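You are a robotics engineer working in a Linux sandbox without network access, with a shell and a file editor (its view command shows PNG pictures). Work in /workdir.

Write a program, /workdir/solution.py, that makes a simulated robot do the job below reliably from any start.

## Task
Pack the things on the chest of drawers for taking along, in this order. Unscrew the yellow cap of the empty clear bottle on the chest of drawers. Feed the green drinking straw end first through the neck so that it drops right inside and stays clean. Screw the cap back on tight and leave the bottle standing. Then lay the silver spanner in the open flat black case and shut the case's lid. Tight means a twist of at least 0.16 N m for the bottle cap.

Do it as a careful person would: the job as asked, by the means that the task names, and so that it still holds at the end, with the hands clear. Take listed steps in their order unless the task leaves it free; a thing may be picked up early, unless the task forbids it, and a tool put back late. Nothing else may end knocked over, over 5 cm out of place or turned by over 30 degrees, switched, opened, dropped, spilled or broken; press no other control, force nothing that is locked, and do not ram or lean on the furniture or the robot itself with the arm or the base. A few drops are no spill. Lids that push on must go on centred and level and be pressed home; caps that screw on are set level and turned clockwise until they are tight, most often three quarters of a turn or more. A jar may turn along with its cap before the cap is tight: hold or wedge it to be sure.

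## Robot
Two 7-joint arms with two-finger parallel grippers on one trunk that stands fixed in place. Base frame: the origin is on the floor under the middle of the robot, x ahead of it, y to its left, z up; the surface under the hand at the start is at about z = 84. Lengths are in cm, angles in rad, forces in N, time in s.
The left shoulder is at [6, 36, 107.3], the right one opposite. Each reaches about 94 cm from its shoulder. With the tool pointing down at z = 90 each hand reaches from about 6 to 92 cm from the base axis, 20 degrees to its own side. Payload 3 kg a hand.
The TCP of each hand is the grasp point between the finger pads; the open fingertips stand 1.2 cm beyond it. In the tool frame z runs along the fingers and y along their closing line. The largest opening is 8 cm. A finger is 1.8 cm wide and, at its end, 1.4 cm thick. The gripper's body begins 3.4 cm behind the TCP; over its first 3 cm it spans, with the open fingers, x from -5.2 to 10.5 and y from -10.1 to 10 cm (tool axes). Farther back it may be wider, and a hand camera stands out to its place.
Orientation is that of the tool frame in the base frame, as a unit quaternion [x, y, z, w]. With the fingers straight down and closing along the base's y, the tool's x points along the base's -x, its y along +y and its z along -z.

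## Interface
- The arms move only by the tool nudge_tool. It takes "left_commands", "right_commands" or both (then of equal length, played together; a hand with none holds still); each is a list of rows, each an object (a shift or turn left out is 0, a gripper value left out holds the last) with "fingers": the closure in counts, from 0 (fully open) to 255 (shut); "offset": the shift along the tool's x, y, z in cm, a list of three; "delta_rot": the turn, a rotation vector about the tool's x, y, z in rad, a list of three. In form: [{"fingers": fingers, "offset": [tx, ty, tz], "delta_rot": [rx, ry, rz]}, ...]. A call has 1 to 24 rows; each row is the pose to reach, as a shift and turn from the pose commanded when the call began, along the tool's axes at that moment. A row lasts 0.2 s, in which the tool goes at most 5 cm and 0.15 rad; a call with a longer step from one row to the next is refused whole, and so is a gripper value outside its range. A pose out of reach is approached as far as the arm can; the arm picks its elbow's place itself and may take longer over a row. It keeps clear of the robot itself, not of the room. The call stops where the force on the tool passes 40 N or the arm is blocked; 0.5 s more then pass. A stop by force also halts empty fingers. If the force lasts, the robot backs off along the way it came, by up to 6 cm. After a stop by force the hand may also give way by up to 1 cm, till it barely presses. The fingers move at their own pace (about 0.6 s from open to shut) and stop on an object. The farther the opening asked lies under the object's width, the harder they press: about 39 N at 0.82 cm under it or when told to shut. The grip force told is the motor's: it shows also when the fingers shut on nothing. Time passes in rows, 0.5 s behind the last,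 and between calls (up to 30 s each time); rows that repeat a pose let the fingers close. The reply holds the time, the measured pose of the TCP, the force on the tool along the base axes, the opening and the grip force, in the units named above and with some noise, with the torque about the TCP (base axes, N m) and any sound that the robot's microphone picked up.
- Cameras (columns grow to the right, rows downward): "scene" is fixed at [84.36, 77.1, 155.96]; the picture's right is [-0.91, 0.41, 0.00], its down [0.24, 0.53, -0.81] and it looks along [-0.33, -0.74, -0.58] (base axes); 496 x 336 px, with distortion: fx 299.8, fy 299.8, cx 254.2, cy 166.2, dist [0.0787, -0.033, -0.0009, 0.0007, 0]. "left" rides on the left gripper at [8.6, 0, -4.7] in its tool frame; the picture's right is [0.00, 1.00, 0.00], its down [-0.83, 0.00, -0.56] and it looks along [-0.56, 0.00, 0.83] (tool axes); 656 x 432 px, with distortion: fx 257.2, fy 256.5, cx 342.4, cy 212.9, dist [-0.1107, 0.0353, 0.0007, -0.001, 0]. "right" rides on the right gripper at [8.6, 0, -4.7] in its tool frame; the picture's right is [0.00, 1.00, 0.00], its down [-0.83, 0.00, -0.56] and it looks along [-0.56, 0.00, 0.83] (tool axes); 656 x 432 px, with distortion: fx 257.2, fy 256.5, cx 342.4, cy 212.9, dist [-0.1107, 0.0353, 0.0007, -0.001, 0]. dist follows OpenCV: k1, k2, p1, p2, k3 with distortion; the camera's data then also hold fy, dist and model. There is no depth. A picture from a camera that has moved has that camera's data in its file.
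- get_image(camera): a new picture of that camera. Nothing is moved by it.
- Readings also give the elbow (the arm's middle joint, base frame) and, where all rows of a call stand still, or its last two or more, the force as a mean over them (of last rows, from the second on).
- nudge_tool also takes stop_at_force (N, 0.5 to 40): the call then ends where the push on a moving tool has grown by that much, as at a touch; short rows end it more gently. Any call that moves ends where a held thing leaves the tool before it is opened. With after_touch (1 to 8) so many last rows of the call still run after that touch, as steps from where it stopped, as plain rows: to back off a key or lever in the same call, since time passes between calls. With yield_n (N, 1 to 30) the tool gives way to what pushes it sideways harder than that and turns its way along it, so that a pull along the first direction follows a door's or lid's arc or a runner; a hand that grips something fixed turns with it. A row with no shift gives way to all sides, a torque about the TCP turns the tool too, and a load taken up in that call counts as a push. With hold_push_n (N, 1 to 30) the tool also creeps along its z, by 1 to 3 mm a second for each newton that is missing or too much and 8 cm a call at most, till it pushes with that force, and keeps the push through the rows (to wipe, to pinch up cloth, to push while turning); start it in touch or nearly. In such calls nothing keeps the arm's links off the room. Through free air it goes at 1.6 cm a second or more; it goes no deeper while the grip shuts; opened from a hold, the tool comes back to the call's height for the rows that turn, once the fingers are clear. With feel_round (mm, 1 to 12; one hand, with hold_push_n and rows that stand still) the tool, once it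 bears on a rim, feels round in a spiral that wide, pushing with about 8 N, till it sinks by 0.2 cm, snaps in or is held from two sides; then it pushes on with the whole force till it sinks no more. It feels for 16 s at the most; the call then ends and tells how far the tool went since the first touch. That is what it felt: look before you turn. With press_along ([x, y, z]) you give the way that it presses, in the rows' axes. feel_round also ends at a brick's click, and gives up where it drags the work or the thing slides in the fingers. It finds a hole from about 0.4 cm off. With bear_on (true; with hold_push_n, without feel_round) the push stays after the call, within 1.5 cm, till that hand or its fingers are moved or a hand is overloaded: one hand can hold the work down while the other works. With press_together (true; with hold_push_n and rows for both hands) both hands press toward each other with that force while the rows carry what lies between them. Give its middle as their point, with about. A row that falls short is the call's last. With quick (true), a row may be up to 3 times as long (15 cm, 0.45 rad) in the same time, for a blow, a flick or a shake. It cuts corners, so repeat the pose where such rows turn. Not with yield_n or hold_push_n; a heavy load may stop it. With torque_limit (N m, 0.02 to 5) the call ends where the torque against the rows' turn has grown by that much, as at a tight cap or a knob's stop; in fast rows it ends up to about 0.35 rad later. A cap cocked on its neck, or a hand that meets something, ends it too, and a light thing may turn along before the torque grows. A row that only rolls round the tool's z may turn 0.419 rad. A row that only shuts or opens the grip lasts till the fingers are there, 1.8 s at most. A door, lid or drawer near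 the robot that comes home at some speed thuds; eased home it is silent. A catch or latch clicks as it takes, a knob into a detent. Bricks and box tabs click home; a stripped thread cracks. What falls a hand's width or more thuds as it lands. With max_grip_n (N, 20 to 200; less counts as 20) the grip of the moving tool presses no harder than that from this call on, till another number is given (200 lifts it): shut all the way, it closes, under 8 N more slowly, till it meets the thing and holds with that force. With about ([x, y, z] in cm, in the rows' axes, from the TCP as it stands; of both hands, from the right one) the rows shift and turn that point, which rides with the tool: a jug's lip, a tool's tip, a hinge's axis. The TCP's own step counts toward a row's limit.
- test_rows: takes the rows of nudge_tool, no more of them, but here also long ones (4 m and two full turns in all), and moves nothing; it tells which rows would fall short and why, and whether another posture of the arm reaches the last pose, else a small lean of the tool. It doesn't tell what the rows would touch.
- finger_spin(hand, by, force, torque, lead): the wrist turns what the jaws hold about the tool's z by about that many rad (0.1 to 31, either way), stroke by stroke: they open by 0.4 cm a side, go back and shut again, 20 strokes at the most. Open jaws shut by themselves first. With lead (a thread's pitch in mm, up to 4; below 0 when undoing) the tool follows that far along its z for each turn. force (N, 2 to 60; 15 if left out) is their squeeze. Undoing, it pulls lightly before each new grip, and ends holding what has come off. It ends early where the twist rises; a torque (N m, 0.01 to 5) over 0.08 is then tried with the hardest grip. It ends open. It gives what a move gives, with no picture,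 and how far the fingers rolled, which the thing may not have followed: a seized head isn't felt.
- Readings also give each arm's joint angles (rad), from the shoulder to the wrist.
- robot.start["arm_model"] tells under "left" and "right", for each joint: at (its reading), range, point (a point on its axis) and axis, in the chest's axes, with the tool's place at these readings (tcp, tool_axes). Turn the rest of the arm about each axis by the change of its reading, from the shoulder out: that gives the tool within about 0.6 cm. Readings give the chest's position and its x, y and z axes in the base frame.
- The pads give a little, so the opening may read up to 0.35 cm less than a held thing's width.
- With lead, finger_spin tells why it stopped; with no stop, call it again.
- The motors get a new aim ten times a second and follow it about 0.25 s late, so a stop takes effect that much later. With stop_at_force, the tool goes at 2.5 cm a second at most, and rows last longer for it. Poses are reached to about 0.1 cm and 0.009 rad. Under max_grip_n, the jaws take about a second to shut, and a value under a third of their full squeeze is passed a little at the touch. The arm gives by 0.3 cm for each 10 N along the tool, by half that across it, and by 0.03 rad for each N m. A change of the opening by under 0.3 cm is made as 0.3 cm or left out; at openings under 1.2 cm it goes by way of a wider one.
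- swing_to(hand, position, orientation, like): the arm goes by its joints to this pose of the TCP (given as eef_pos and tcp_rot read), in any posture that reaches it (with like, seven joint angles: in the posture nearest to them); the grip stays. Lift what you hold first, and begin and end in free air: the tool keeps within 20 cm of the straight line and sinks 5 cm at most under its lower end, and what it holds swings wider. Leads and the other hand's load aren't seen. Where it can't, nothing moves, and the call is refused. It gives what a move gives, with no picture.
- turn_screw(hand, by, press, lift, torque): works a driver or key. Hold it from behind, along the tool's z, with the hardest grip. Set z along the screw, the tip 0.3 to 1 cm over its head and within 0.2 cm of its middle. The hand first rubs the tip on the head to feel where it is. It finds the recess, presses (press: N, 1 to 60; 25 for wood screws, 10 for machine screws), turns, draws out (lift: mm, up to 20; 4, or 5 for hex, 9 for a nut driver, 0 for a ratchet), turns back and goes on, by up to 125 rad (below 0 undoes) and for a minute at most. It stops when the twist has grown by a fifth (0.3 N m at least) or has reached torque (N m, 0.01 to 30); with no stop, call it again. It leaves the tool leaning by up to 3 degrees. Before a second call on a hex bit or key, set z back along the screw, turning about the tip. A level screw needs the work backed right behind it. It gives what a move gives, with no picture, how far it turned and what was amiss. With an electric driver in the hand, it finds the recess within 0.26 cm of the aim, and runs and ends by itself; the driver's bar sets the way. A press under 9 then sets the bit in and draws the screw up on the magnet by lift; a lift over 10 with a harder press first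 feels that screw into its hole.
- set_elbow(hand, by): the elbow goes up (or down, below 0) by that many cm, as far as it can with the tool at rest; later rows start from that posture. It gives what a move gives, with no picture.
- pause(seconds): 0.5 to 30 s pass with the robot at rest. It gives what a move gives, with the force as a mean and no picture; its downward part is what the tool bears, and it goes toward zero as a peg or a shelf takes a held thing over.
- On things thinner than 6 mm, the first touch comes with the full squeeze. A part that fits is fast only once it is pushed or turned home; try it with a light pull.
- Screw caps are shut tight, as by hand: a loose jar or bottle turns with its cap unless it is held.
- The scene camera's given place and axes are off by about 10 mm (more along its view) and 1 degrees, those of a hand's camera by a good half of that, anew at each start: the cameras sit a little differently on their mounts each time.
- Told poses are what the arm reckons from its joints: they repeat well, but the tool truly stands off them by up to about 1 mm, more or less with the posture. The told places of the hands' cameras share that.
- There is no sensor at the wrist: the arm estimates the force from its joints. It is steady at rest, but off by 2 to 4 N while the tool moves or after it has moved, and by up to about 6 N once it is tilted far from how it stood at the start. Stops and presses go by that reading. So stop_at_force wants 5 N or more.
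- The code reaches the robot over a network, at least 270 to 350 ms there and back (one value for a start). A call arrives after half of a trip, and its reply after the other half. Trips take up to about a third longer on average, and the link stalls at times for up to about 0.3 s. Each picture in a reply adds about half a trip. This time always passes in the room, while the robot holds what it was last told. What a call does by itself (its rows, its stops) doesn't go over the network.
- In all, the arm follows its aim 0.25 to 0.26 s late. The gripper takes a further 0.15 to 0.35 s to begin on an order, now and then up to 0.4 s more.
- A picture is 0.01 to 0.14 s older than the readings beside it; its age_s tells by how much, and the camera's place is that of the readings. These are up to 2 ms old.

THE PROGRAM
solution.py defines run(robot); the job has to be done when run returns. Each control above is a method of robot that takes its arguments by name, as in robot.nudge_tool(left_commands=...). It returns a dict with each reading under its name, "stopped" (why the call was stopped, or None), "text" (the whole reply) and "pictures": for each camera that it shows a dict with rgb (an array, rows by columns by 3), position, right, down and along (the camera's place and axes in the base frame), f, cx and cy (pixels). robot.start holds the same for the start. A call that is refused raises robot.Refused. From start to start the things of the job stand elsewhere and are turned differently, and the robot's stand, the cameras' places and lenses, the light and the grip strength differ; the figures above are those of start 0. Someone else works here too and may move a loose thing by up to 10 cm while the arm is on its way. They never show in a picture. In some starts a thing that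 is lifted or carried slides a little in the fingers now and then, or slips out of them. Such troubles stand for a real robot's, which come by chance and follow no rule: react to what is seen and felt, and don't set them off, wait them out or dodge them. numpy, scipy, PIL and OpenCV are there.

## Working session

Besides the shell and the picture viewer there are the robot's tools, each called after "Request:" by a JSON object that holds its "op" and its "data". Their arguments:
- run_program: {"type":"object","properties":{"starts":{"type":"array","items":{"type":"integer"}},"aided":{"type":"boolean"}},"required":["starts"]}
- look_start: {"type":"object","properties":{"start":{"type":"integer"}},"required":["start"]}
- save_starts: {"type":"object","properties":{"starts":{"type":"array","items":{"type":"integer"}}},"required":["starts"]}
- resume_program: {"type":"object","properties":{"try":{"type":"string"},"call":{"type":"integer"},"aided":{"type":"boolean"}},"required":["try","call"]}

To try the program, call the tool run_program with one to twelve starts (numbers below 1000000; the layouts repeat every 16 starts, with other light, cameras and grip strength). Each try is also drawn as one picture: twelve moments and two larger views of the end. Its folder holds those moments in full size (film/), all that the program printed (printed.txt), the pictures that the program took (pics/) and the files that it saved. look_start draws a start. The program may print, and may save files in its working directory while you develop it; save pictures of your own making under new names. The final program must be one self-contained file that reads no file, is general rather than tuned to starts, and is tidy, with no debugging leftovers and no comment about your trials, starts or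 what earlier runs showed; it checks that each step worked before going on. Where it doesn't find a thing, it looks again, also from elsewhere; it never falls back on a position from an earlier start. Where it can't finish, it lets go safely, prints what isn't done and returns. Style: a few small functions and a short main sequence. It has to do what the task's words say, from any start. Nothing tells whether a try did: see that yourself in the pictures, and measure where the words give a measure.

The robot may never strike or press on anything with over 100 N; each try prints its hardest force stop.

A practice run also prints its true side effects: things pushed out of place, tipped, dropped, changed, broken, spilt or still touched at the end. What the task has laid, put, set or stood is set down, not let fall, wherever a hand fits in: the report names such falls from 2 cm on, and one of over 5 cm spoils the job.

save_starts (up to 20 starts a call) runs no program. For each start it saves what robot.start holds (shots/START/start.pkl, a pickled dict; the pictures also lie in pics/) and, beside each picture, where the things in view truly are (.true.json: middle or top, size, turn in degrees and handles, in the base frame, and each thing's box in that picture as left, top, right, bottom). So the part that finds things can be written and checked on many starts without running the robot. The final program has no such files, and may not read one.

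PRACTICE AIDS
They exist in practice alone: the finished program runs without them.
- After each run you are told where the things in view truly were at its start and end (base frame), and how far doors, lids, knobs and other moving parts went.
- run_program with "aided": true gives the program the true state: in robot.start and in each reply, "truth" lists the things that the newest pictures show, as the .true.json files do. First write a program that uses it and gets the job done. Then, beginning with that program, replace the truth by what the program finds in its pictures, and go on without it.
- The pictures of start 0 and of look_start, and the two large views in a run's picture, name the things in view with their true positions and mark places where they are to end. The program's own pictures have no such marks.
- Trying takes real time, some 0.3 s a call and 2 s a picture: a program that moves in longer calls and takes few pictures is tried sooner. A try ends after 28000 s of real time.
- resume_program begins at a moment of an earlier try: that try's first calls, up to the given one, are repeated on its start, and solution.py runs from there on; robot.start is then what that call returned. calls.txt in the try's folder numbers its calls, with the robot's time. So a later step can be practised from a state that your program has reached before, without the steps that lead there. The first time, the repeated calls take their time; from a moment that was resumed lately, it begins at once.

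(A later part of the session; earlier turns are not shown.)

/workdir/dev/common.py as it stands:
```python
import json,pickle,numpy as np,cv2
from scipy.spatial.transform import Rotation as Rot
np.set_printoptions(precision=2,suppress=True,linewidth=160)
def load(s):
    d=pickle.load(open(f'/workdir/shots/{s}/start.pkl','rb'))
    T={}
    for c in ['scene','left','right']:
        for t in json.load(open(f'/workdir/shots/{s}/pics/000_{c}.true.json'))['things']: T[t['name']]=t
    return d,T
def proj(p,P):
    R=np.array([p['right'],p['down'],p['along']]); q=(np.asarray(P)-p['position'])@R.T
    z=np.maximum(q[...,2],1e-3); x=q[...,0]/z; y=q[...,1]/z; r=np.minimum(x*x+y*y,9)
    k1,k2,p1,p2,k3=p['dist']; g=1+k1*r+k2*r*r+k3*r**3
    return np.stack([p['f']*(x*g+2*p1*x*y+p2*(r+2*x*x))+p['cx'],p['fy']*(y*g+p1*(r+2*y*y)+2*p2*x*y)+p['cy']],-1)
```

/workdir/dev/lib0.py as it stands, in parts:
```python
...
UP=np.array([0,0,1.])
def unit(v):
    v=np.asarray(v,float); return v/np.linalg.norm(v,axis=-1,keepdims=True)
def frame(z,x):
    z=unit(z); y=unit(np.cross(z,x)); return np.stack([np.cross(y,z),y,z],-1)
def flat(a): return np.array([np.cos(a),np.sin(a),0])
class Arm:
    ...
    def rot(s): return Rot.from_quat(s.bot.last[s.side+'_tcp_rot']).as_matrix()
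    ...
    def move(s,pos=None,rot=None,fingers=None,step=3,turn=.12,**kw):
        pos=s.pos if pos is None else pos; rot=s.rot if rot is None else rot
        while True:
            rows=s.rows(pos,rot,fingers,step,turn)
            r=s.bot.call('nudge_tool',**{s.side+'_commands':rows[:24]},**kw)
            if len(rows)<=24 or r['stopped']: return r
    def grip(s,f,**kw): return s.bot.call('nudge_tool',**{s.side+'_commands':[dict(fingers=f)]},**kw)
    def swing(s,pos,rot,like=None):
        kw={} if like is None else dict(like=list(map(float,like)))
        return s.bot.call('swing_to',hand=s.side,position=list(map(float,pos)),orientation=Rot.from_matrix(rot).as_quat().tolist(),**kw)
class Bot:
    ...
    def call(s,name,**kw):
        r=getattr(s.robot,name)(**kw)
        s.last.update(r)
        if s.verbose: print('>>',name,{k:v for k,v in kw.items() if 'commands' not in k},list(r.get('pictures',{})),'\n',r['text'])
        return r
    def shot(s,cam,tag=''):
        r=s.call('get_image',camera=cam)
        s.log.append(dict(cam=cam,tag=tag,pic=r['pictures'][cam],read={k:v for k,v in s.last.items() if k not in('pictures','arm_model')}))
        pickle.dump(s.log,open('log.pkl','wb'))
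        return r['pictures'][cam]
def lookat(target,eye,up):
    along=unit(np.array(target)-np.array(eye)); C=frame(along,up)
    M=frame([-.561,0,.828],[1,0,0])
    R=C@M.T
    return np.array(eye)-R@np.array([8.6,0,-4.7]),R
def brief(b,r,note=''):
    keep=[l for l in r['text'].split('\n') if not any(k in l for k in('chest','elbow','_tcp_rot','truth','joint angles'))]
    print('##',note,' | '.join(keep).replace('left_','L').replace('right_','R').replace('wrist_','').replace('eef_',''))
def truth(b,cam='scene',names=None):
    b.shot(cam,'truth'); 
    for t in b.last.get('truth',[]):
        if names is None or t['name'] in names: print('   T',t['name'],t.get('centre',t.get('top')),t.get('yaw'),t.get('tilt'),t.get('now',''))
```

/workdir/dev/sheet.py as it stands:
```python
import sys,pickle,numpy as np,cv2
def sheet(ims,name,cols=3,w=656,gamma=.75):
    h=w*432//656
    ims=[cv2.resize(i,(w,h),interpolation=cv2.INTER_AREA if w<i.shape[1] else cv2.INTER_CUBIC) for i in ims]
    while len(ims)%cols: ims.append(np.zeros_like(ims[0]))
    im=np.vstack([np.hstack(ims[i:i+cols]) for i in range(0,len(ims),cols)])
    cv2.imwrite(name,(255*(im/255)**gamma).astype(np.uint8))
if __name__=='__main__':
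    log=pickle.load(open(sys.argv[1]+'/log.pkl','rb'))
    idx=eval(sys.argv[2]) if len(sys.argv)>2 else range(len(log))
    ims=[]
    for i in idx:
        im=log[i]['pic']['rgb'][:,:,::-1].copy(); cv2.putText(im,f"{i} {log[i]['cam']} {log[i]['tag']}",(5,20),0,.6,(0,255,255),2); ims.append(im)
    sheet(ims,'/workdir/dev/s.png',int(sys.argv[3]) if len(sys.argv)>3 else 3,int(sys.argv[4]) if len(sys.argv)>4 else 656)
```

Request:
{"op": "run_program", "data": {"starts": [0], "aided": true}}

```text
start 0: the program crashed; ended at 0 s after 1 calls; force stops 0; side effects: none; picture: runs/003_start0/film.png
truly, at the start (base frame, cm): empty bottle middle [65.0, 5.4, 95.2], turned 145.0 degrees; drinking straw middle [74.0, 24.5, 84.3], turned 135.0 degrees; spare bottle top [65.0, 5.4, 84.4], turned 145.0 degrees; spanner middle [58.5, 18.2, 84.3], turned 62.0 degrees; tool case top [56.5, -10.4, 84.4], turned -119.0 degrees; tool case lid middle [65.6, -15.4, 92.8], turned to 115.0 degrees (shut 0.0, open 115.0); bottle cap middle [65.0, 5.4, 106.0], turned 145.0 degrees
truly, at the end (base frame, cm): empty bottle middle [65.0, 5.4, 95.2], turned 145.0 degrees; drinking straw middle [74.0, 24.5, 84.3], turned 135.0 degrees; spare bottle top [65.0, 5.4, 84.4], turned 145.0 degrees; spanner middle [58.5, 18.2, 84.3], turned 62.0 degrees; tool case top [56.5, -10.4, 84.4], turned -119.0 degrees; tool case lid middle [65.6, -15.4, 92.8], turned to 115.0 degrees (shut 0.0, open 115.0); bottle cap middle [65.0, 5.4, 106.0], turned 145.0 degrees
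truly, parts that move: tool case lid turns from 0 (shut) to 115 (open) degrees: 115 at the start, 115 to 115 on the way, 115 at the end
Traceback (most recent call last):
  File "solution.py", line 65, in run
    brief(b,L.swing(pl-12*f+8*UP,RL)); L.move(pl-8*f,RL); brief(b,L.move(pl,RL,step=1.5),'at'); print(L.q)
            ~~~~~~~^^^^^^^^^^^^^^^^^
  File "solution.py", line 35, in swing
    return s.bot.call('swing_to',hand=s.side,position=list(map(float,pos)),orientation=Rot.from_matrix(rot).as_quat().tolist(),**kw)
           ~~~~~~~~~~^^^^^^^^^^^^^^^^^^^^^^^^^^^^^^^^^^^^^^^^^^^^^^^^^^^^^^^^^^^^^^^^^^^^^^^^^^^^^^^^^^^^^^^^^^^^^^^^^^^^^^^^^^^^^^^
  File "solution.py", line 40, in call
    r=getattr(s.robot,name)(**kw)
Refused: it found no way there; nothing moved
```

```bash
cd /workdir; cat > dev/kin.py <<'E'
def _hand():
    palm=[(x,y,z,1.) for x in(-1,1) for y in np.linspace(-9.2,9.2,11) for z in(-4.4,-6.3,-8.2,-10)]
    box=[(-4.3,y,z,1.2) for y in(-.5,.5) for z in(-5.6,-7)]
    cam=[(9.3,0,-6.2,2.4),(6,0,-8,1),(3.5,0,-9,1)]
    wrist=[(0,0,-13.5,4.8),(0,0,-19,5),(0,0,-25,5),(0,7,-12.5,2.5),(0,-7,-12.5,2.5)]
    return np.array(palm+box+cam+wrist)
HAND=_hand()
class Chain:
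    def __init__(s,model,origin):
        s.at=np.array(model['at']); s.lo,s.hi=np.array(model['range']).T
        s.point=np.array(model['point'])+origin; s.axis=unit(model['axis'])
        s.tcp=np.array(model['tcp'])+origin; s.tool=Rot.from_matrix(np.array(model['tool_axes']).T).as_matrix()
        s.K=np.cross(np.eye(3),s.axis[:,None]); s.K2=s.K@s.K
    def fk(s,q):
        d=(q-s.at)[...,None,None]; turns=np.eye(3)+np.sin(d)*s.K+(1-np.cos(d))*s.K2
        R=np.eye(3); p=s.point[0]; P=[];A=[]
        for i,nxt in enumerate([*s.point[1:],s.tcp]):
            R=R@turns[...,i,:,:]; A.append(R@s.axis[i]); P.append(p+0*A[-1]); p=p+R@(nxt-s.point[i])
        return p,R@s.tool,np.stack(P,-2),np.stack(A,-2)
    def ik(s,pos,rot,q,steps=60,margin=.05):
        q=np.array(q,float)
        for _ in range(steps):
            p,R,P,A=s.fk(q)
            e=np.concatenate([(pos-p)/30,Rot.from_matrix(rot@R.swapaxes(-1,-2)).as_rotvec()],-1)
            J=np.concatenate([np.cross(A,p[:,None]-P)/30,A],-1)
            size=np.linalg.norm(e,axis=-1,keepdims=True)
            dq=(J@np.linalg.solve(J.swapaxes(-1,-2)@J+2e-3*np.eye(6),(e*np.minimum(1,.5/(size+1e-9)))[...,None]))[...,0]
            q=np.clip(q+dq,s.lo+margin,s.hi-margin)
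        return q,size[:,0]<5e-3
    def spheres(s,q):
        p,R,P,A=s.fk(q); w=P[...,5,:]; e=P[...,3,:]; back=unit(e-w); side=A[...,5,:]; z=R[...,2]
        arm=[(P[...,0,:]+e)/2,e,w+28*back,w+20*back,w+8*side+16*back,w+8*side+8*back,w+8*side,w,(w+p-20.7*z)/2]
        c=np.concatenate([p[...,None,:]+HAND[:,:3]@R.swapaxes(-1,-2),np.stack(arm,-2)],-2)
        return c,np.r_[HAND[:,3],9,10,7,6.5,5,5,5,5.5,5.5]
E
cat > dev/t1.py <<'E'
exec(open('lib0.py').read()); exec(open('kin.py').read())
import time
d=pickle.load(open('../shots/0/start.pkl','rb')); ch={h:Chain(d['arm_model'][h],np.array(d['chest position'])) for h in('left','right')}
for l in pickle.load(open('../runs/002_start0/log.pkl','rb'))[1:12:2]:
    h=l['cam']; p,R,_,_=ch[h].fk(np.array(l['read'][h+'_joint angles'])); print(h,p-l['read'][h+'_eef_pos'],Rot.from_matrix(R.T@Rot.from_quat(l['read'][h+'_tcp_rot']).as_matrix()).as_rotvec()*100)
c=ch['left']; B=np.array([65,5.4,0]); f=flat(np.radians(-27)); t=np.radians(10)
RL=frame(f*np.cos(t)-UP*np.sin(t),-UP); pl=B+98*UP-.4*f-12*f+8*UP
rng=np.random.default_rng(0); t=time.time()
q,ok=c.ik(pl,RL,rng.uniform(c.lo,c.hi,(500,7))); print(time.time()-t,ok.mean())
q=q[ok]; o=np.argsort(np.linalg.norm(q-c.at,axis=1))
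for k in o[::len(o)//14]:
    p=c.fk(np.linspace(c.at,q[k],20))[0]; print(q[k],p[:,2].min().round(1),c.fk(q[k])[2][5])
E
cd dev; python3 t1.py
```

```text
left [0.01 0.05 0.03] [-0.16  0.15  0.23]
left [ 0.03  0.04 -0.02] [ 0.1   0.13 -0.1 ]
left [0.08 0.11 0.  ] [-0.07  0.17  0.32]
right [0.02 0.01 0.05] [0.16 0.15 0.12]
right [-0.01  0.1   0.04] [0.05 0.15 0.34]
right [-0.06  0.05 -0.04] [ 0.08 -0.19 -0.15]
0.10184788703918457 0.0Traceback (most recent call last):
  File "/workdir/dev/t1.py", line 11, in <module>
    for k in o[::len(o)//14]:
             ~^^^^^^^^^^^^^^
ValueError: slice step cannot be zero
```

```bash
cd /workdir/dev; cat >> t1.py <<'E'
E
python3 - <<'E'
exec(open('lib0.py').read()); exec(open('kin.py').read())
d=pickle.load(open('../shots/0/start.pkl','rb')); c=Chain(d['arm_model']['left'],np.array(d['chest position']))
rng=np.random.default_rng(0)
qt=rng.uniform(c.lo+.2,c.hi-.2,(300,7)); p,R,_,_=c.fk(qt)
q,ok=c.ik(p,R,rng.uniform(c.lo,c.hi,(300,7))); print(ok.mean())
B=np.array([65,5.4,0]); f=flat(np.radians(-27)); t=np.radians(10)
RL=frame(f*np.cos(t)-UP*np.sin(t),-UP); print(RL)
for back in(0,6,12):
  pl=B+98*UP-.4*f-back*f+8*UP
  q,ok=c.ik(pl,RL,rng.uniform(c.lo,c.hi,(500,7)),steps=200); e=np.linalg.norm(c.fk(q)[0]-pl,axis=1); print(back,ok.mean(),np.sort(e)[:5]); print(q[np.argsort(e)[:6]])
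E
```

```text
0.51
[[-0.15  0.45  0.88]
 [ 0.08  0.89 -0.45]
 [-0.98 -0.   -0.17]]
0 0.0 [0.46 0.46 0.46 0.46 0.46]
[[-1.24 -1.28  1.6   2.2   2.81  0.73 -1.67]
 [-1.24 -1.27  1.6   2.2   2.81  0.73 -1.67]
 [-1.24 -1.27  1.6   2.2   2.81  0.73 -1.67]
 [-1.24 -1.28  1.6   2.2   2.81  0.73 -1.66]
 [-1.24 -1.27  1.6   2.2   2.81  0.73 -1.68]
 [-1.24 -1.27  1.6   2.2   2.81  0.72 -1.68]]
6 0.0 [0.35 0.36 0.58 0.58 0.58]
[[ 0.25 -0.01  0.23  2.29 -2.81  0.45  2.03]
 [ 0.79 -0.01 -0.31  2.3  -2.81  0.45  2.03]
 [-1.07 -1.31  1.55  2.41  2.81  0.78 -1.65]
 [-1.07 -1.31  1.55  2.41  2.81  0.78 -1.65]
 [-1.07 -1.33  1.55  2.41  2.81  0.79 -1.63]
 [-1.07 -1.31  1.55  2.41  2.81  0.78 -1.65]]
12 0.0 [0.62 0.62 0.62 0.62 0.62]
[[-0.9  -1.37  1.51  2.61  2.81  0.82 -1.61]
 [-0.9  -1.36  1.51  2.61  2.81  0.82 -1.61]
 [-0.9  -1.36  1.51  2.61  2.81  0.82 -1.61]
 [-0.9  -1.36  1.51  2.61  2.81  0.82 -1.61]
 [-0.9  -1.36  1.51  2.61  2.81  0.82 -1.61]
 [-0.9  -1.36  1.51  2.61  2.81  0.81 -1.62]]
```

```bash
cd /workdir; cat > dev/plan.py <<'E'
RNG=np.random.default_rng(0)
def solid(centre,half=(0,0,0),radius=0.,axes=np.eye(3)): return np.array(centre,float),np.array(half,float),radius,axes
def gap(centres,radii,solids):
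    best=np.full(centres.shape[:-2],99.)
    for c,half,r,axes in solids:
        d=np.abs((centres-c)@axes)-half
        best=np.minimum(best,(np.linalg.norm(np.maximum(d,0),axis=-1)+np.minimum(d.max(-1),0)-radii-r).min(-1))
    return best
def yawed(a): return frame(UP,flat(a))
def at(p,z): return np.array([p[0],p[1],z])
def bottle_solids(p): return [solid(at(p,92.5),(0,0,6.5),3.2),solid(at(p,103.5),(0,0,1.8),1.7)]
def case_solids(p,A,angle=np.radians(115)):
    piv=at(p,87.4)+6.4*A[:,1]; out=-A[:,1]*np.cos(angle)+UP*np.sin(angle); back=np.cross(out,A[:,0])
    return [solid(at(p,85.7),(9.5,6.3,1.7),0,A),solid(piv+6.5*out+.75*back,(9.5,6.6,.75),0,np.stack([A[:,0],out,back],-1))]
def truth_world(T):
    a=np.radians(T['drinking straw']['yaw']-180); A=yawed(a); o=at(T['drinking straw']['centre'],0); P=lambda u,v,z:o+A@[u,v,z]
    W=dict(room=[solid(P(11.2,-10,42),(22.2,39.5,42),0,A),solid(P(84.5,0,100),(50,200,200),0,A)],
      fan=[solid(P(14.5,15,84),(7,7,1),4,A),solid(P(14,14,110.5),radius=18)],
      bottle=bottle_solids(T['empty bottle']['centre']))
    c=T['tool case']; W['case']=case_solids(c.get('top',c.get('centre')),yawed(np.radians(c['yaw'])))
    return W,o,A
def plan(ch,pos,rot,solids,cost=0,seeds=12,enough=3):
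    n,k=pos.shape[:2]; idx=np.repeat(np.arange(n),seeds)
    q,ok=ch.ik(pos[idx,-1],rot[idx,-1],ch.at+RNG.normal(0,1,(len(idx),7))*[.7,.5,.7,.5,1.5,.8,1.5],margin=.15)
    idx=idx[ok]; Q=[q[ok]]; ok=ok[ok]
    if not len(idx): return []
    for j in range(k-2,-1,-1):
        q,good=ch.ik(pos[idx,j],rot[idx,j],Q[0],8); Q.insert(0,q); ok&=good
    Q=np.stack(Q,1); clear=gap(*ch.spheres(Q),solids).min(1); room=np.minimum(Q-ch.lo,ch.hi-Q).min((1,2))
    score=np.minimum(clear,enough)+5*np.minimum(room,.4)-(cost+np.zeros(n))[idx]-.2*np.abs(Q[:,0]-ch.at).sum(-1)
    return [(idx[i],Q[i],clear[i],room[i],score[i]) for i in np.argsort(-score) if ok[i] and clear[i]>0]
def route(ch,q0,q1,solids):
    via=np.vstack([(q0+q1)/2,np.clip((q0+q1)/2+RNG.normal(0,1,(300,7))*RNG.uniform(0,.8,(300,1)),ch.lo+.1,ch.hi-.1)])
    Q=np.concatenate([np.linspace(q0+0*via,via,12,axis=1),np.linspace(via,q1+0*via,12,axis=1)],1)
    g=gap(*ch.spheres(Q),solids); need=np.minimum(np.linspace(g[0,0],g[0,-1],24),4)
    score=np.minimum(g-need,0).min(1)-.5*np.linalg.norm(np.diff(Q,axis=1),axis=-1).sum(1)
    i=score.argmax(); return Q[i],g[i].min()
def travel(arm,ch,q1,solids,verbose=True):
    Q,g=route(ch,arm.q,q1,solids); i=0
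    while i<len(Q)-1:
        for j in ([11] if i<11 else [23])+[i+5,i+2]:
            j=min(j,23); p,R,_,_=ch.fk(Q[j])
            try: r=arm.swing(p,R,Q[j])
            except arm.bot.robot.Refused as e: print('   refused',i,j,e); continue
            if verbose: print('   swing',i,j,'gap',round(g,1),'t',r['t'],r['stopped'],'dq',arm.q-Q[j])
            i=j; break
        else: raise RuntimeError('stuck')
def setup(robot):
    b=Bot(robot)
    s=pickle.load(open('/workdir/shots/0/start.pkl','rb')) if 'arm_model' not in robot.start else robot.start
    for a in(b.L,b.R): a.ch=Chain(s['arm_model'][a.side],np.array([0,0,107.3]))
    return b,b.L,b.R
def arm_solids(a):
    c,r=a.ch.spheres(a.q); return [solid(x,radius=y) for x,y in zip(c[-14:],r[-14:])]+[solid(a.pos-6.8*a.rot[:,2],(2,10.2,3.6),0,a.rot),solid(c[92],radius=2.4),solid(a.pos-1.5*a.rot[:,2],(1,6,2.5),0,a.rot)]
BODY=[solid([0,0,110],(0,0,50),6),solid([4,0,70],(14,50,4))]
E
cat > dev/e2.py <<'E'
def run(robot):
    b,L,R=setup(robot)
    W,o,A=truth_world({t['name']:t for t in robot.start['truth']}); fixed=W['room']+W['fan']+W['case']+BODY
    B=np.array([65,5.4,0]); pos=[];rot=[]
    for az in np.radians(np.arange(-180,180,10)):
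        for t in np.radians([0,10]):
            f=flat(az); RL=frame(f*np.cos(t)-UP*np.sin(t),-UP); pl=B+98*UP-.4*f
            pos.append([pl-9*f+3*UP,pl-5*f,pl]); rot.append([RL]*3)
    pos,rot=np.array(pos),np.array(rot)
    i,Q,*rest=plan(L.ch,pos,rot,fixed)[0]; print(i,Q,rest)
    travel(L,L.ch,Q[0],fixed+W['bottle']+arm_solids(R))
    L.move(pos[i,1],rot[i,1]); brief(b,L.move(pos[i,2],rot[i,2],step=1.5),'at'); print(L.q)
    b.shot('left','at')
    brief(b,L.grip(255,max_grip_n=20),'grip20')
    truth(b,names=['empty bottle','bottle cap'])
    RR=frame(-UP,-flat(np.radians(35)))
    R.swing(B+118*UP,RR); b.shot('right','above')
    brief(b,R.move(B+106.5*UP,RR,step=1.5),'on cap'); b.shot('right','oncap')
    brief(b,b.call('finger_spin',hand='right',by=-3.2,force=30,lead=-3),'spin1')
    truth(b,names=['empty bottle','bottle cap']); b.shot('right','spin1')
    brief(b,b.call('finger_spin',hand='right',by=-12,force=30,lead=-3),'spin2')
    truth(b,names=['empty bottle','bottle cap']); b.shot('right','spin2')
E
cat dev/lib0.py dev/kin.py dev/plan.py dev/e2.py > solution.py; cd dev; python3 - <<'E'
from common import load
for f in('lib0','kin','plan'): exec(open(f+'.py').read())
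import time
d,T=load(0); ch=Chain(d['arm_model']['left'],np.array([0,0,107.3]))
W,o,A=truth_world(T); fixed=W['room']+W['fan']+W['case']+BODY; print(W['case'][1][0])
B=np.array([65,5.4,0]); pos=[];rot=[]
for az in np.radians(np.arange(-180,180,10)):
    for t in np.radians([0,10]):
        f=flat(az); RL=frame(f*np.cos(t)-UP*np.sin(t),-UP); pl=B+98*UP-.4*f
        pos.append([pl-9*f+3*UP,pl-5*f,pl]); rot.append([RL]*3)
pos,rot=np.array(pos),np.array(rot); t=time.time()
P=plan(ch,pos,rot,fixed); print(time.time()-t,len(P))
for i,Q,*r in P[:40:3]: print(i//2*10-180,i%2,Q[-1],np.array(r))
print(route(ch,ch.at,P[0][1][0],fixed+W['bottle'])[1],time.time()-t)
E
```

```text
[ 65.09 -15.16  92.97]
0.2145247459411621 52
-80 1 [ 0.23  0.43  0.01  2.02  1.78  1.17 -2.46] [3.52 0.9  3.69]
-60 1 [ 0.33  0.33  0.01  2.15  2.22  0.93 -2.62] [3.52 0.65 3.53]
-60 1 [ 0.51  0.34 -0.18  2.15  2.24  0.98 -2.59] [3.52 0.63 3.46]
-60 1 [-0.24  0.41  0.61  2.12  2.15  0.78 -2.74] [3.52 0.66 3.33]
-80 1 [-1.92 -0.83  2.    2.07  2.23  1.71 -2.25] [3.52 0.63 3.01]
-80 0 [ 0.4   0.5  -0.21  2.02  1.95  1.42 -2.52] [2.3  0.9  2.95]
-60 0 [ 0.32  0.38 -0.02  2.18  2.31  1.16 -2.72] [2.3  0.55 2.81]
-90 1 [ 0.15  0.5   0.06  1.91  1.59  1.28 -2.4 ] [1.74 1.08 2.5 ]
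-50 0 [-0.45  0.51  0.83  2.18  2.44  0.88 -3.08] [2.3  0.42 2.38]
-70 0 [-0.81  1.01  1.26  2.05  1.62  0.52 -2.83] [2.3  0.71 2.24]
-70 0 [ 2.36 -0.95 -1.93  2.06  1.66  0.59 -2.83] [2.3  0.51 2.12]
-10 1 [ 0.38  0.3   0.17  2.19 -2.62  0.82 -3.5 ] [3.52 0.15 1.94]
-10 0 [ 0.43  0.34  0.15  2.24 -2.69  1.07 -3.42] [2.3  0.17 1.38]
-70 1 [ 2.42 -1.44 -1.87  1.62 -2.71 -0.37  1.17] [2.89 0.13 1.31]
4.0573998766587 0.988741397857666
```

Request:
{"op": "run_program", "data": {"starts": [0], "aided": true}}

```text
start 0: the program ran to its end; ended at 61 s after 17 calls; force stops 0; side effects: spare bottle is still touched; spare bottle/cap is still touched; picture: runs/004_start0/film.png
truly, at the start (base frame, cm): empty bottle middle [65.0, 5.4, 95.2], turned 145.0 degrees; drinking straw middle [74.0, 24.5, 84.3], turned 135.0 degrees; spare bottle top [65.0, 5.4, 84.4], turned 145.0 degrees; spanner middle [58.5, 18.2, 84.3], turned 62.0 degrees; tool case top [56.5, -10.4, 84.4], turned -119.0 degrees; tool case lid middle [65.6, -15.4, 92.8], turned to 115.0 degrees (shut 0.0, open 115.0); bottle cap middle [65.0, 5.4, 106.0], turned 145.0 degrees
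truly, at the end (base frame, cm): empty bottle middle [65.0, 5.4, 95.2], turned 145.0 degrees; drinking straw middle [74.0, 24.5, 84.3], turned 135.0 degrees; spare bottle top [65.0, 5.4, 84.4], turned 145.0 degrees; spanner middle [58.5, 18.2, 84.3], turned 62.0 degrees; tool case top [56.5, -10.4, 84.4], turned -119.0 degrees; tool case lid middle [65.6, -15.4, 92.8], turned to 115.0 degrees (shut 0.0, open 115.0); bottle cap middle [65.0, 5.4, 106.9], turned 169.0 degrees; tool case middle [56.5, -10.4, 85.7], turned -119.0 degrees; top chest drawer middle [70.3, 14.5, 71.4], slid to 0.0 (shut 0.0, open 34.3); desk fan plug middle [95.3, -1.9, 104.0], turned -135.0 degrees; desk fan vanes middle [91.7, 26.1, 110.5], turned to 0.0 degrees (shut 0.0, open 180.0); desk fan speed dial middle [89.4, 27.8, 88.7], turned to 0.0 degrees (shut 0.0, open 120.0); desk fan cord middle [97.8, 4.4, 87.8]; desk fan middle [95.2, 23.8, 103.9], turned -125.0 degrees
truly, parts that move: tool case lid turns from 0 (shut) to 115 (open) degrees: 115 at the start, 115 to 115 on the way, 115 at the end; desk fan vanes turns from 0 (shut) to 180 (open) degrees: 0 at the start, 0 to 0 on the way, 0 at the end; top chest drawer slides from 0 (shut) to 343 (open) mm: 0 at the start, 0 to 0 on the way, 0 at the end; desk fan speed dial turns from 0 (shut) to 120 (open) degrees: 0 at the start, 0 to 0 on the way, 0 at the end; second chest drawer slides from 0 (shut) to 343 (open) mm: 0 at the start, 0 to 0 on the way, 0 at the end
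21 [[ 0.13  0.3  -0.06  2.13  1.65  1.29 -2.42]
 [ 0.17  0.39 -0.03  2.08  1.72  1.24 -2.47]
 [ 0.23  0.43  0.01  2.02  1.78  1.17 -2.46]] [np.float64(3.5179065985214124), np.float64(0.9030700167094889), np.float64(3.6866447225111965)]
   swing 0 11 gap 4.1 t 4.9 None dq [ 0.06  0.   -0.06 -0.   -0.    0.    0.  ]
   swing 11 23 gap 4.1 t 7.8 None dq [-0.01 -0.    0.02  0.   -0.   -0.    0.  ]
## at t: 10.5 | Lpos: [64.88, 5.87, 97.96] | Lforce: [-2.2, -2.4, -1.2] | Ltorque: [-0.15, -0.16, 0.24] | Lwidth: 7.99 | Lgrip_force: 0.0 | Rpos: [50.61, -19.4, 134.07] | Rforce: [1.6, -0.8, 0.1] | Rtorque: [0.28, 0.2, -0.07] | Rwidth: 7.99 | Rgrip_force: 0.1 | left joints allow a turn about the tool's z of: [1.047, -4.538]
[ 0.21  0.43  0.04  2.02  1.77  1.16 -2.46]
## grip20 t: 12.9 | Lpos: [64.87, 5.88, 97.98] | Lforce: [-2.0, -2.5, -1.2] | Lmean force: [-2.08, -2.47, -1.15] | Ltorque: [-0.15, -0.14, 0.25] | Lwidth: 5.76 | Lgrip_force: 16.9 | Rpos: [50.62, -19.41, 134.06] | Rforce: [1.7, -0.9, 0.1] | Rmean force: [1.7, -0.94, 0.04] | Rtorque: [0.28, 0.2, -0.07] | Rwidth: 7.99 | Rgrip_force: 0.0 | left joints allow a turn about the tool's z of: [1.047, -4.538]
   T empty bottle [65.0, 5.4, 95.2] 145.0 0 
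   T bottle cap [64.9, 5.4, 106.0] 145.0 0 
## on cap t: 18.6 | Lpos: [64.87, 5.83, 97.98] | Lforce: [-1.6, -3.4, -0.6] | Ltorque: [-0.05, -0.24, 0.24] | Lwidth: 5.62 | Lgrip_force: 17.3 | Rpos: [65.03, 5.29, 106.51] | Rforce: [2.6, 0.1, -1.7] | Rtorque: [0.08, 0.19, 0.19] | Rwidth: 7.99 | Rgrip_force: 0.0 | right joints allow a turn about the tool's z of: [2.269, -3.84]
## spin1 t: 40.1 | Lpos: [64.85, 5.81, 98.04] | Lforce: [-1.2, -2.7, -1.5] | Lmean force: [-1.22, -2.84, -1.58] | Ltorque: [-0.15, -0.22, 0.08] | Lwidth: 5.62 | Lgrip_force: 17.4 | Rpos: [64.97, 5.42, 106.79] | Rforce: [0.9, 0.1, -2.0] | Rmean force: [0.88, 0.05, -1.94] | Rtorque: [0.25, 0.1, 0.02] | Rwidth: 4.72 | Rgrip_force: 0.0 | fingers rolled: -3.194 | strokes: 3
   T empty bottle [64.9, 5.4, 95.2] 145.0 0 
   T bottle cap [64.9, 5.4, 106.2] -31.0 0 
## spin2 t: 59.7 | Lpos: [64.86, 5.81, 98.04] | Lforce: [-0.3, -2.2, -0.7] | Ltorque: [-0.06, -0.23, -0.03] | Lwidth: 5.62 | Lgrip_force: 17.2 | Rpos: [65.02, 5.4, 107.55] | Rforce: [0.3, 0.5, -0.2] | Rtorque: [0.24, -0.15, -0.01] | Rwidth: 3.06 | Rgrip_force: 27.0 | fingers rolled: -3.491 | strokes: 2 | stopped: it has come off its thread and is still held
   T empty bottle [65.0, 5.4, 95.2] 145.0 0 
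   T bottle cap [65.0, 5.4, 106.9] 169.0 1
```

```bash
cd /workdir; python3 dev/sheet.py runs/004_start0 "[0,1,2,3,6,7]"; cat runs/004_start0/calls.txt | tail -5
```

```text
13 40.4 s get_image
14 40.8 s get_image
15 59.7 s finger_spin
16 60.0 s get_image
17 60.4 s get_image
```

View /workdir/dev/s.png

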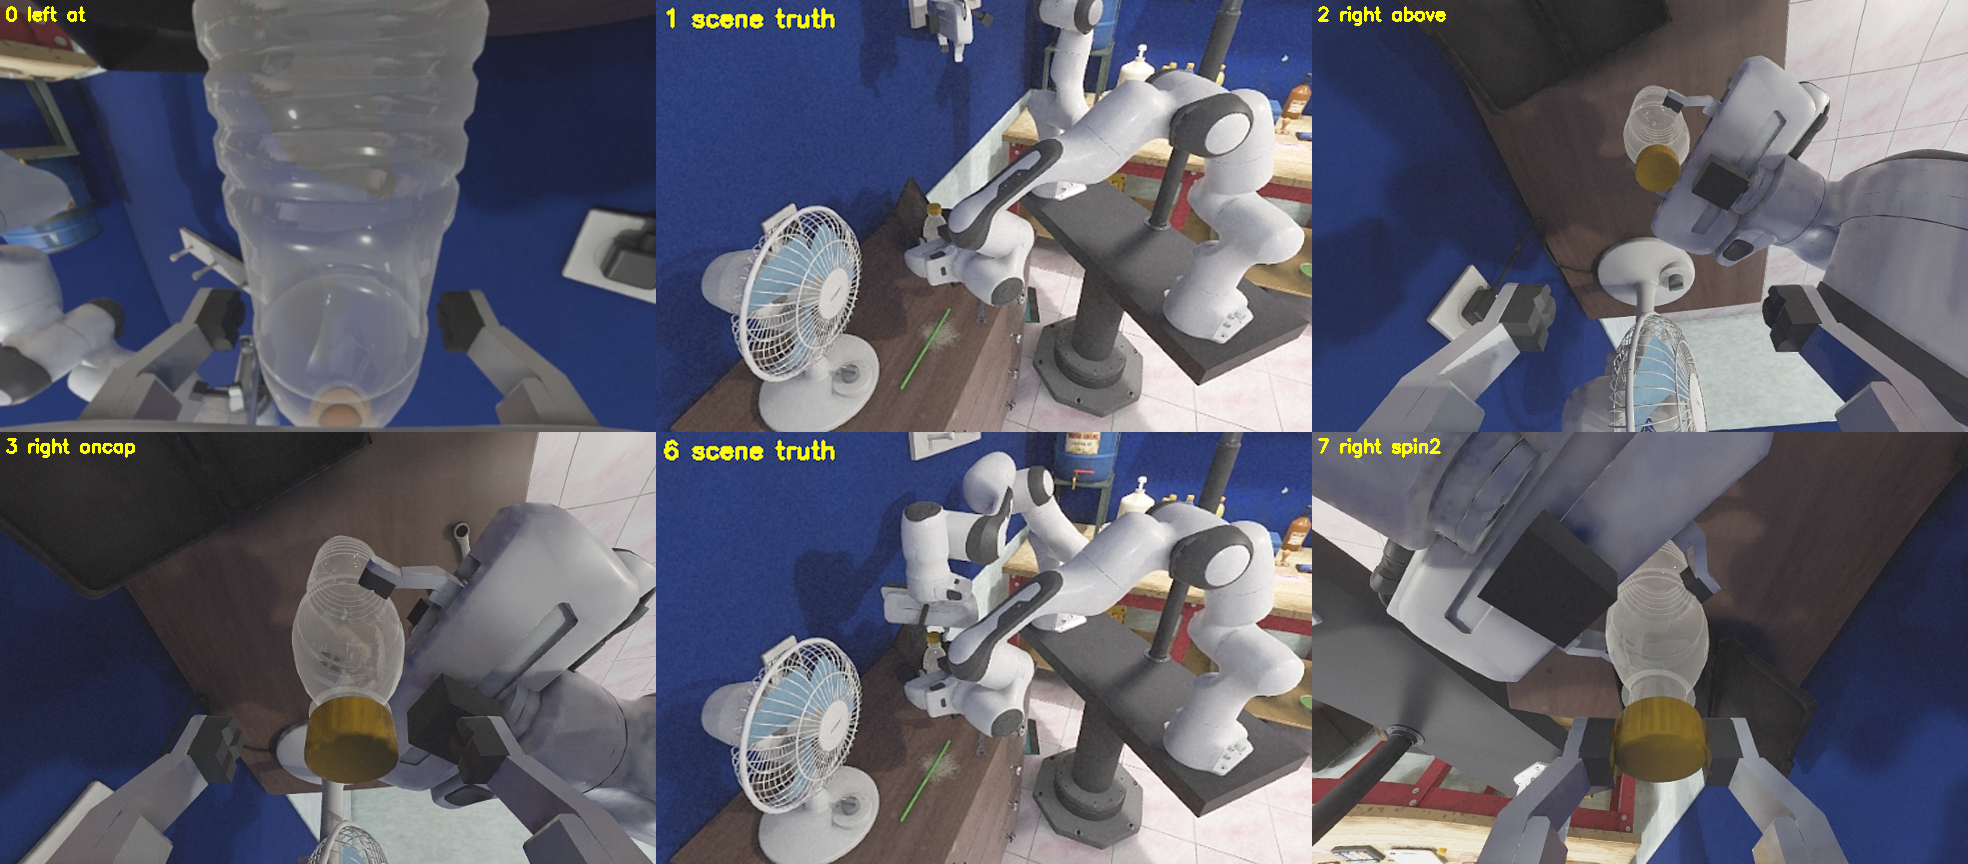

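```bash
cd /workdir; cat > dev/e3.py <<'E'
import json
def views(ch,target,solids,dist,els,azs,rolls=(0,),cost=None):
    P=[lookat(target,target+dist*(flat(az)*np.cos(el)+UP*np.sin(el)),-UP*np.cos(ro)+np.sin(ro)*np.cross(UP,flat(az))) for az in azs for el in els for ro in rolls]
    return plan(ch,np.array([[p] for p,r in P]),np.array([[r] for p,r in P]),solids,enough=5)
def run(robot):
    b,L,R=setup(robot)
    T={t['name']:t for t in json.load(open('/workdir/shots/0/pics/000_left.true.json'))['things']}
    W,o,A=truth_world(T); fixed=W['room']+W['fan']+W['case']+BODY; every=fixed+W['bottle']
    B=np.array([65,5.4,0]); pcap,Rcap,qcap=R.pos,R.rot,R.q; ph,Rh,qh=L.pos,L.rot,L.q
    pickle.dump((pcap,Rcap,qcap,ph,Rh,qh),open('poses.pkl','wb'))
    R.move(pcap+2*UP,step=1); b.shot('right','lifted'); R.move(pcap+8*UP)
    V=views(R.ch,B+106*UP,every+arm_solids(L)+[solid(B+120*UP,(0,0,12),3)],22,np.radians([35]),np.radians([-150]))
    travel(R,R.ch,V[0][1][0],every+arm_solids(L)); b.shot('right','neck')
    brief(b,L.grip(0),'released'); f=unit(Rh[:,2]*[1,1,0]); L.move(ph-5*f,Rh,step=1.5); L.move(ph-9*f+3*UP,Rh); b.shot('left','back'); qpre=L.q
    truth(b,names=['empty bottle','bottle cap']); b.shot('right','free')
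    d=A[:,1]; end=o-10.7*d; pos=[];rot=[]
    for s in(1,-1):
        Rm=frame(-UP,s*d); p=at(end+1.4*d,85.3); pos.append([p+12*UP,p+5*UP,p]); rot.append([Rm]*3)
    P=plan(L.ch,np.array(pos),np.array(rot),every[1:]+arm_solids(R)); i,Q,*rest=P[0]; print(i,rest,{p[0] for p in P})
    travel(L,L.ch,Q[0],every+arm_solids(R)); L.move(pos[i][1],rot[i][1],fingers=170); b.shot('left','straw')
    brief(b,L.move(pos[i][2],rot[i][2],step=1),'down'); brief(b,L.grip(255,max_grip_n=20),'grip'); b.shot('left','gripped')
    L.move(pos[i][0],rot[i][0]); truth(b,names=['drinking straw']); b.shot('left','lifted')
    s=(1,-1)[i]; pos=[];rot=[]
    for az in np.radians(np.arange(-180,180,10)):
        Rm=frame(flat(az),-s*UP); p=B-.95*flat(az); pos.append([p+z*UP for z in(129,122,115,107.8)]); rot.append([Rm]*4)
    P=plan(L.ch,np.array(pos),np.array(rot),fixed+arm_solids(R)); i,Q,*rest=P[0]; print(i*10-180,Q,rest)
    global HAND; H0=HAND; HAND=np.vstack([[(s*x,0,.95,.5) for x in(5,10,15,20)],H0])
    travel(L,L.ch,Q[0],every+arm_solids(R)); HAND=H0
    truth(b,names=['drinking straw']); b.shot('right','tip'); b.shot('left','tip')
    brief(b,L.move(pos[i][1],rot[i][1],step=1),'in'); b.shot('right','in'); b.shot('left','in')
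    brief(b,L.move(pos[i][3],rot[i][3],step=1.5),'in'); print(L.q);b.shot('right','deep'); b.shot('left','deep'); truth(b,names=['drinking straw','empty bottle'])
    brief(b,L.grip(170),'drop'); L.move(pos[i][2],rot[i][2]); truth(b,names=['drinking straw','empty bottle']); b.shot('right','dropped')
    L.grip(0)
    travel(L,L.ch,qpre,every+arm_solids(R)); L.move(ph-5*f,Rh); L.move(ph,Rh,step=1.5); b.shot('left','again'); brief(b,L.grip(255),'hold')
    qa=R.ch.ik(pcap+6*UP,Rcap,qcap[None],10)[0][0]
    travel(R,R.ch,qa,every+arm_solids(L)); R.move(pcap+2*UP,Rcap);  b.shot('right','over'); truth(b,names=['bottle cap','empty bottle'])
E
sed -i 's/solid(c\[92\],radius=2.4)/solid(c[-17],radius=2.4)/' dev/plan.py
cat dev/lib0.py dev/kin.py dev/plan.py dev/e3.py > solution.py
```

```text
(no output)
```

Request:
{"op": "resume_program", "data": {"try": "004_start0", "call": 15, "aided": true}}

```text
start 0: the program crashed; ended at 87 s after 20 calls; force stops 0; side effects: spare bottle/cap is still touched; picture: runs/005_start0/film.png
truly, at the start (base frame, cm): empty bottle middle [65.0, 5.4, 95.2], turned 145.0 degrees; drinking straw middle [74.0, 24.5, 84.3], turned 135.0 degrees; spare bottle top [65.0, 5.4, 84.4], turned 145.0 degrees; spanner middle [58.5, 18.2, 84.3], turned 62.0 degrees; tool case top [56.5, -10.4, 84.4], turned -119.0 degrees; tool case lid middle [65.6, -15.4, 92.8], turned to 115.0 degrees (shut 0.0, open 115.0); bottle cap middle [65.0, 5.4, 106.0], turned 145.0 degrees
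truly, at the end (base frame, cm): empty bottle middle [65.0, 5.4, 95.2], turned 145.0 degrees; drinking straw middle [74.0, 24.5, 84.3], turned 135.0 degrees; spare bottle top [65.0, 5.4, 84.4], turned 145.0 degrees; spanner middle [58.5, 18.2, 84.3], turned 62.0 degrees; tool case lid middle [65.6, -15.4, 92.8], turned to 115.0 degrees (shut 0.0, open 115.0); bottle cap middle [58.0, 1.4, 116.7], turned -40.0 degrees; top chest drawer middle [70.3, 14.5, 71.4], slid to 0.0 (shut 0.0, open 34.3); desk fan speed dial middle [89.4, 27.8, 88.7], turned to 0.0 degrees (shut 0.0, open 120.0); desk fan middle [95.2, 23.8, 103.9], turned -125.0 degrees; desk fan vanes middle [91.7, 26.1, 110.5], turned to 0.0 degrees (shut 0.0, open 180.0); tool case middle [56.5, -10.4, 85.7], turned -119.0 degrees; desk fan plug middle [95.3, -1.9, 104.0], turned -135.0 degrees; desk fan cord middle [97.8, 4.4, 87.8]; second chest drawer middle [70.3, 14.6, 54.0], slid to 0.0 (shut 0.0, open 34.3)
truly, parts that move: tool case lid turns from 0 (shut) to 115 (open) degrees: 115 at the start, 115 to 115 on the way, 115 at the end; desk fan vanes turns from 0 (shut) to 180 (open) degrees: 0 at the start, 0 to 0 on the way, 0 at the end; top chest drawer slides from 0 (shut) to 343 (open) mm: 0 at the start, 0 to 0 on the way, 0 at the end; desk fan speed dial turns from 0 (shut) to 120 (open) degrees: 0 at the start, 0 to 0 on the way, 0 at the end; second chest drawer slides from 0 (shut) to 343 (open) mm: 0 at the start, 0 to 0 on the way, 0 at the end
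   swing 0 11 gap 8.0 t 67.6 None dq [-0.02  0.    0.02  0.   -0.01 -0.    0.  ]
   swing 11 23 gap 8.0 t 70.9 None dq [-0.08  0.    0.08 -0.   -0.    0.01  0.  ]
## released t: 72.7 | Lpos: [64.86, 5.8, 98.05] | Lforce: [-1.8, -1.9, -2.3] | Lmean force: [-1.92, -1.99, -2.4] | Ltorque: [-0.26, -0.21, 0.23] | Lwidth: 7.99 | Lgrip_force: 0.0 | Rpos: [57.82, 1.23, 117.26] | Rforce: [2.2, -1.5, -0.7] | Rmean force: [2.24, -1.42, -0.68] | Rtorque: [0.49, 0.37, 0.1] | Rwidth: 3.02 | Rgrip_force: 38.2 | left joints allow a turn about the tool's z of: [1.047, -4.538]
   T empty bottle [65.0, 5.4, 95.2] 145.0 0 
   T bottle cap [58.0, 1.4, 116.7] -40.0 20 
1 [np.float64(1.6537672619183228), np.float64(1.0317490053131113), np.float64(3.095373696916752)] {np.int64(0), np.int64(1)}
   swing 0 11 gap 2.9 t 82.0 None dq [ 0.03  0.   -0.03  0.    0.01  0.01  0.  ]
   refused 11 23 it found no way there; nothing moved
   swing 11 16 gap 2.9 t 84.1 None dq [ 0.03  0.   -0.03  0.    0.01  0.   -0.  ]
   refused 16 23 it found no way there; nothing moved
   swing 16 21 gap 2.9 t 86.4 None dq [ 0.01  0.   -0.01 -0.   -0.    0.   -0.  ]
   refused 21 23 it found no way there; nothing moved
   refused 21 23 it found no way there; nothing moved
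   refused 21 23 it found no way there; nothing moved
Traceback (most recent call last):
  File "solution.py", line 169, in run
    travel(L,L.ch,Q[0],every+arm_solids(R)); L.move(pos[i][1],rot[i][1],fingers=170); b.shot('left','straw')
    ~~~~~~^^^^^^^^^^^^^^^^^^^^^^^^^^^^^^^^^
  File "solution.py", line 141, in travel
    else: raise RuntimeError('stuck')
          ^^^^^^^^^^^^^^^^^^^^^^^^^^^
RuntimeError: stuck
```

```bash
cd /workdir; python3 dev/sheet.py runs/005_start0 "[0,1,2,3,4]"; cat runs/005_start0/calls.txt | tail -15;  ls runs/005_start0/film
```

```text
16 60.9 s nudge_tool
17 61.2 s get_image
18 62.5 s nudge_tool
19 67.6 s swing_to
20 70.9 s swing_to
21 71.2 s get_image
22 72.7 s nudge_tool
23 74.3 s nudge_tool
24 75.5 s nudge_tool
25 75.8 s get_image
26 76.2 s get_image
27 76.6 s get_image
28 82.0 s swing_to
29 84.1 s swing_to
30 86.4 s swing_to
00_0s.png
01_8s.png
02_13s.png
03_19s.png
04_40s.png
05_60s.png
06_68s.png
07_73s.png
08_76s.png
09_82s.png
10_87s.png
11_87s.png
```

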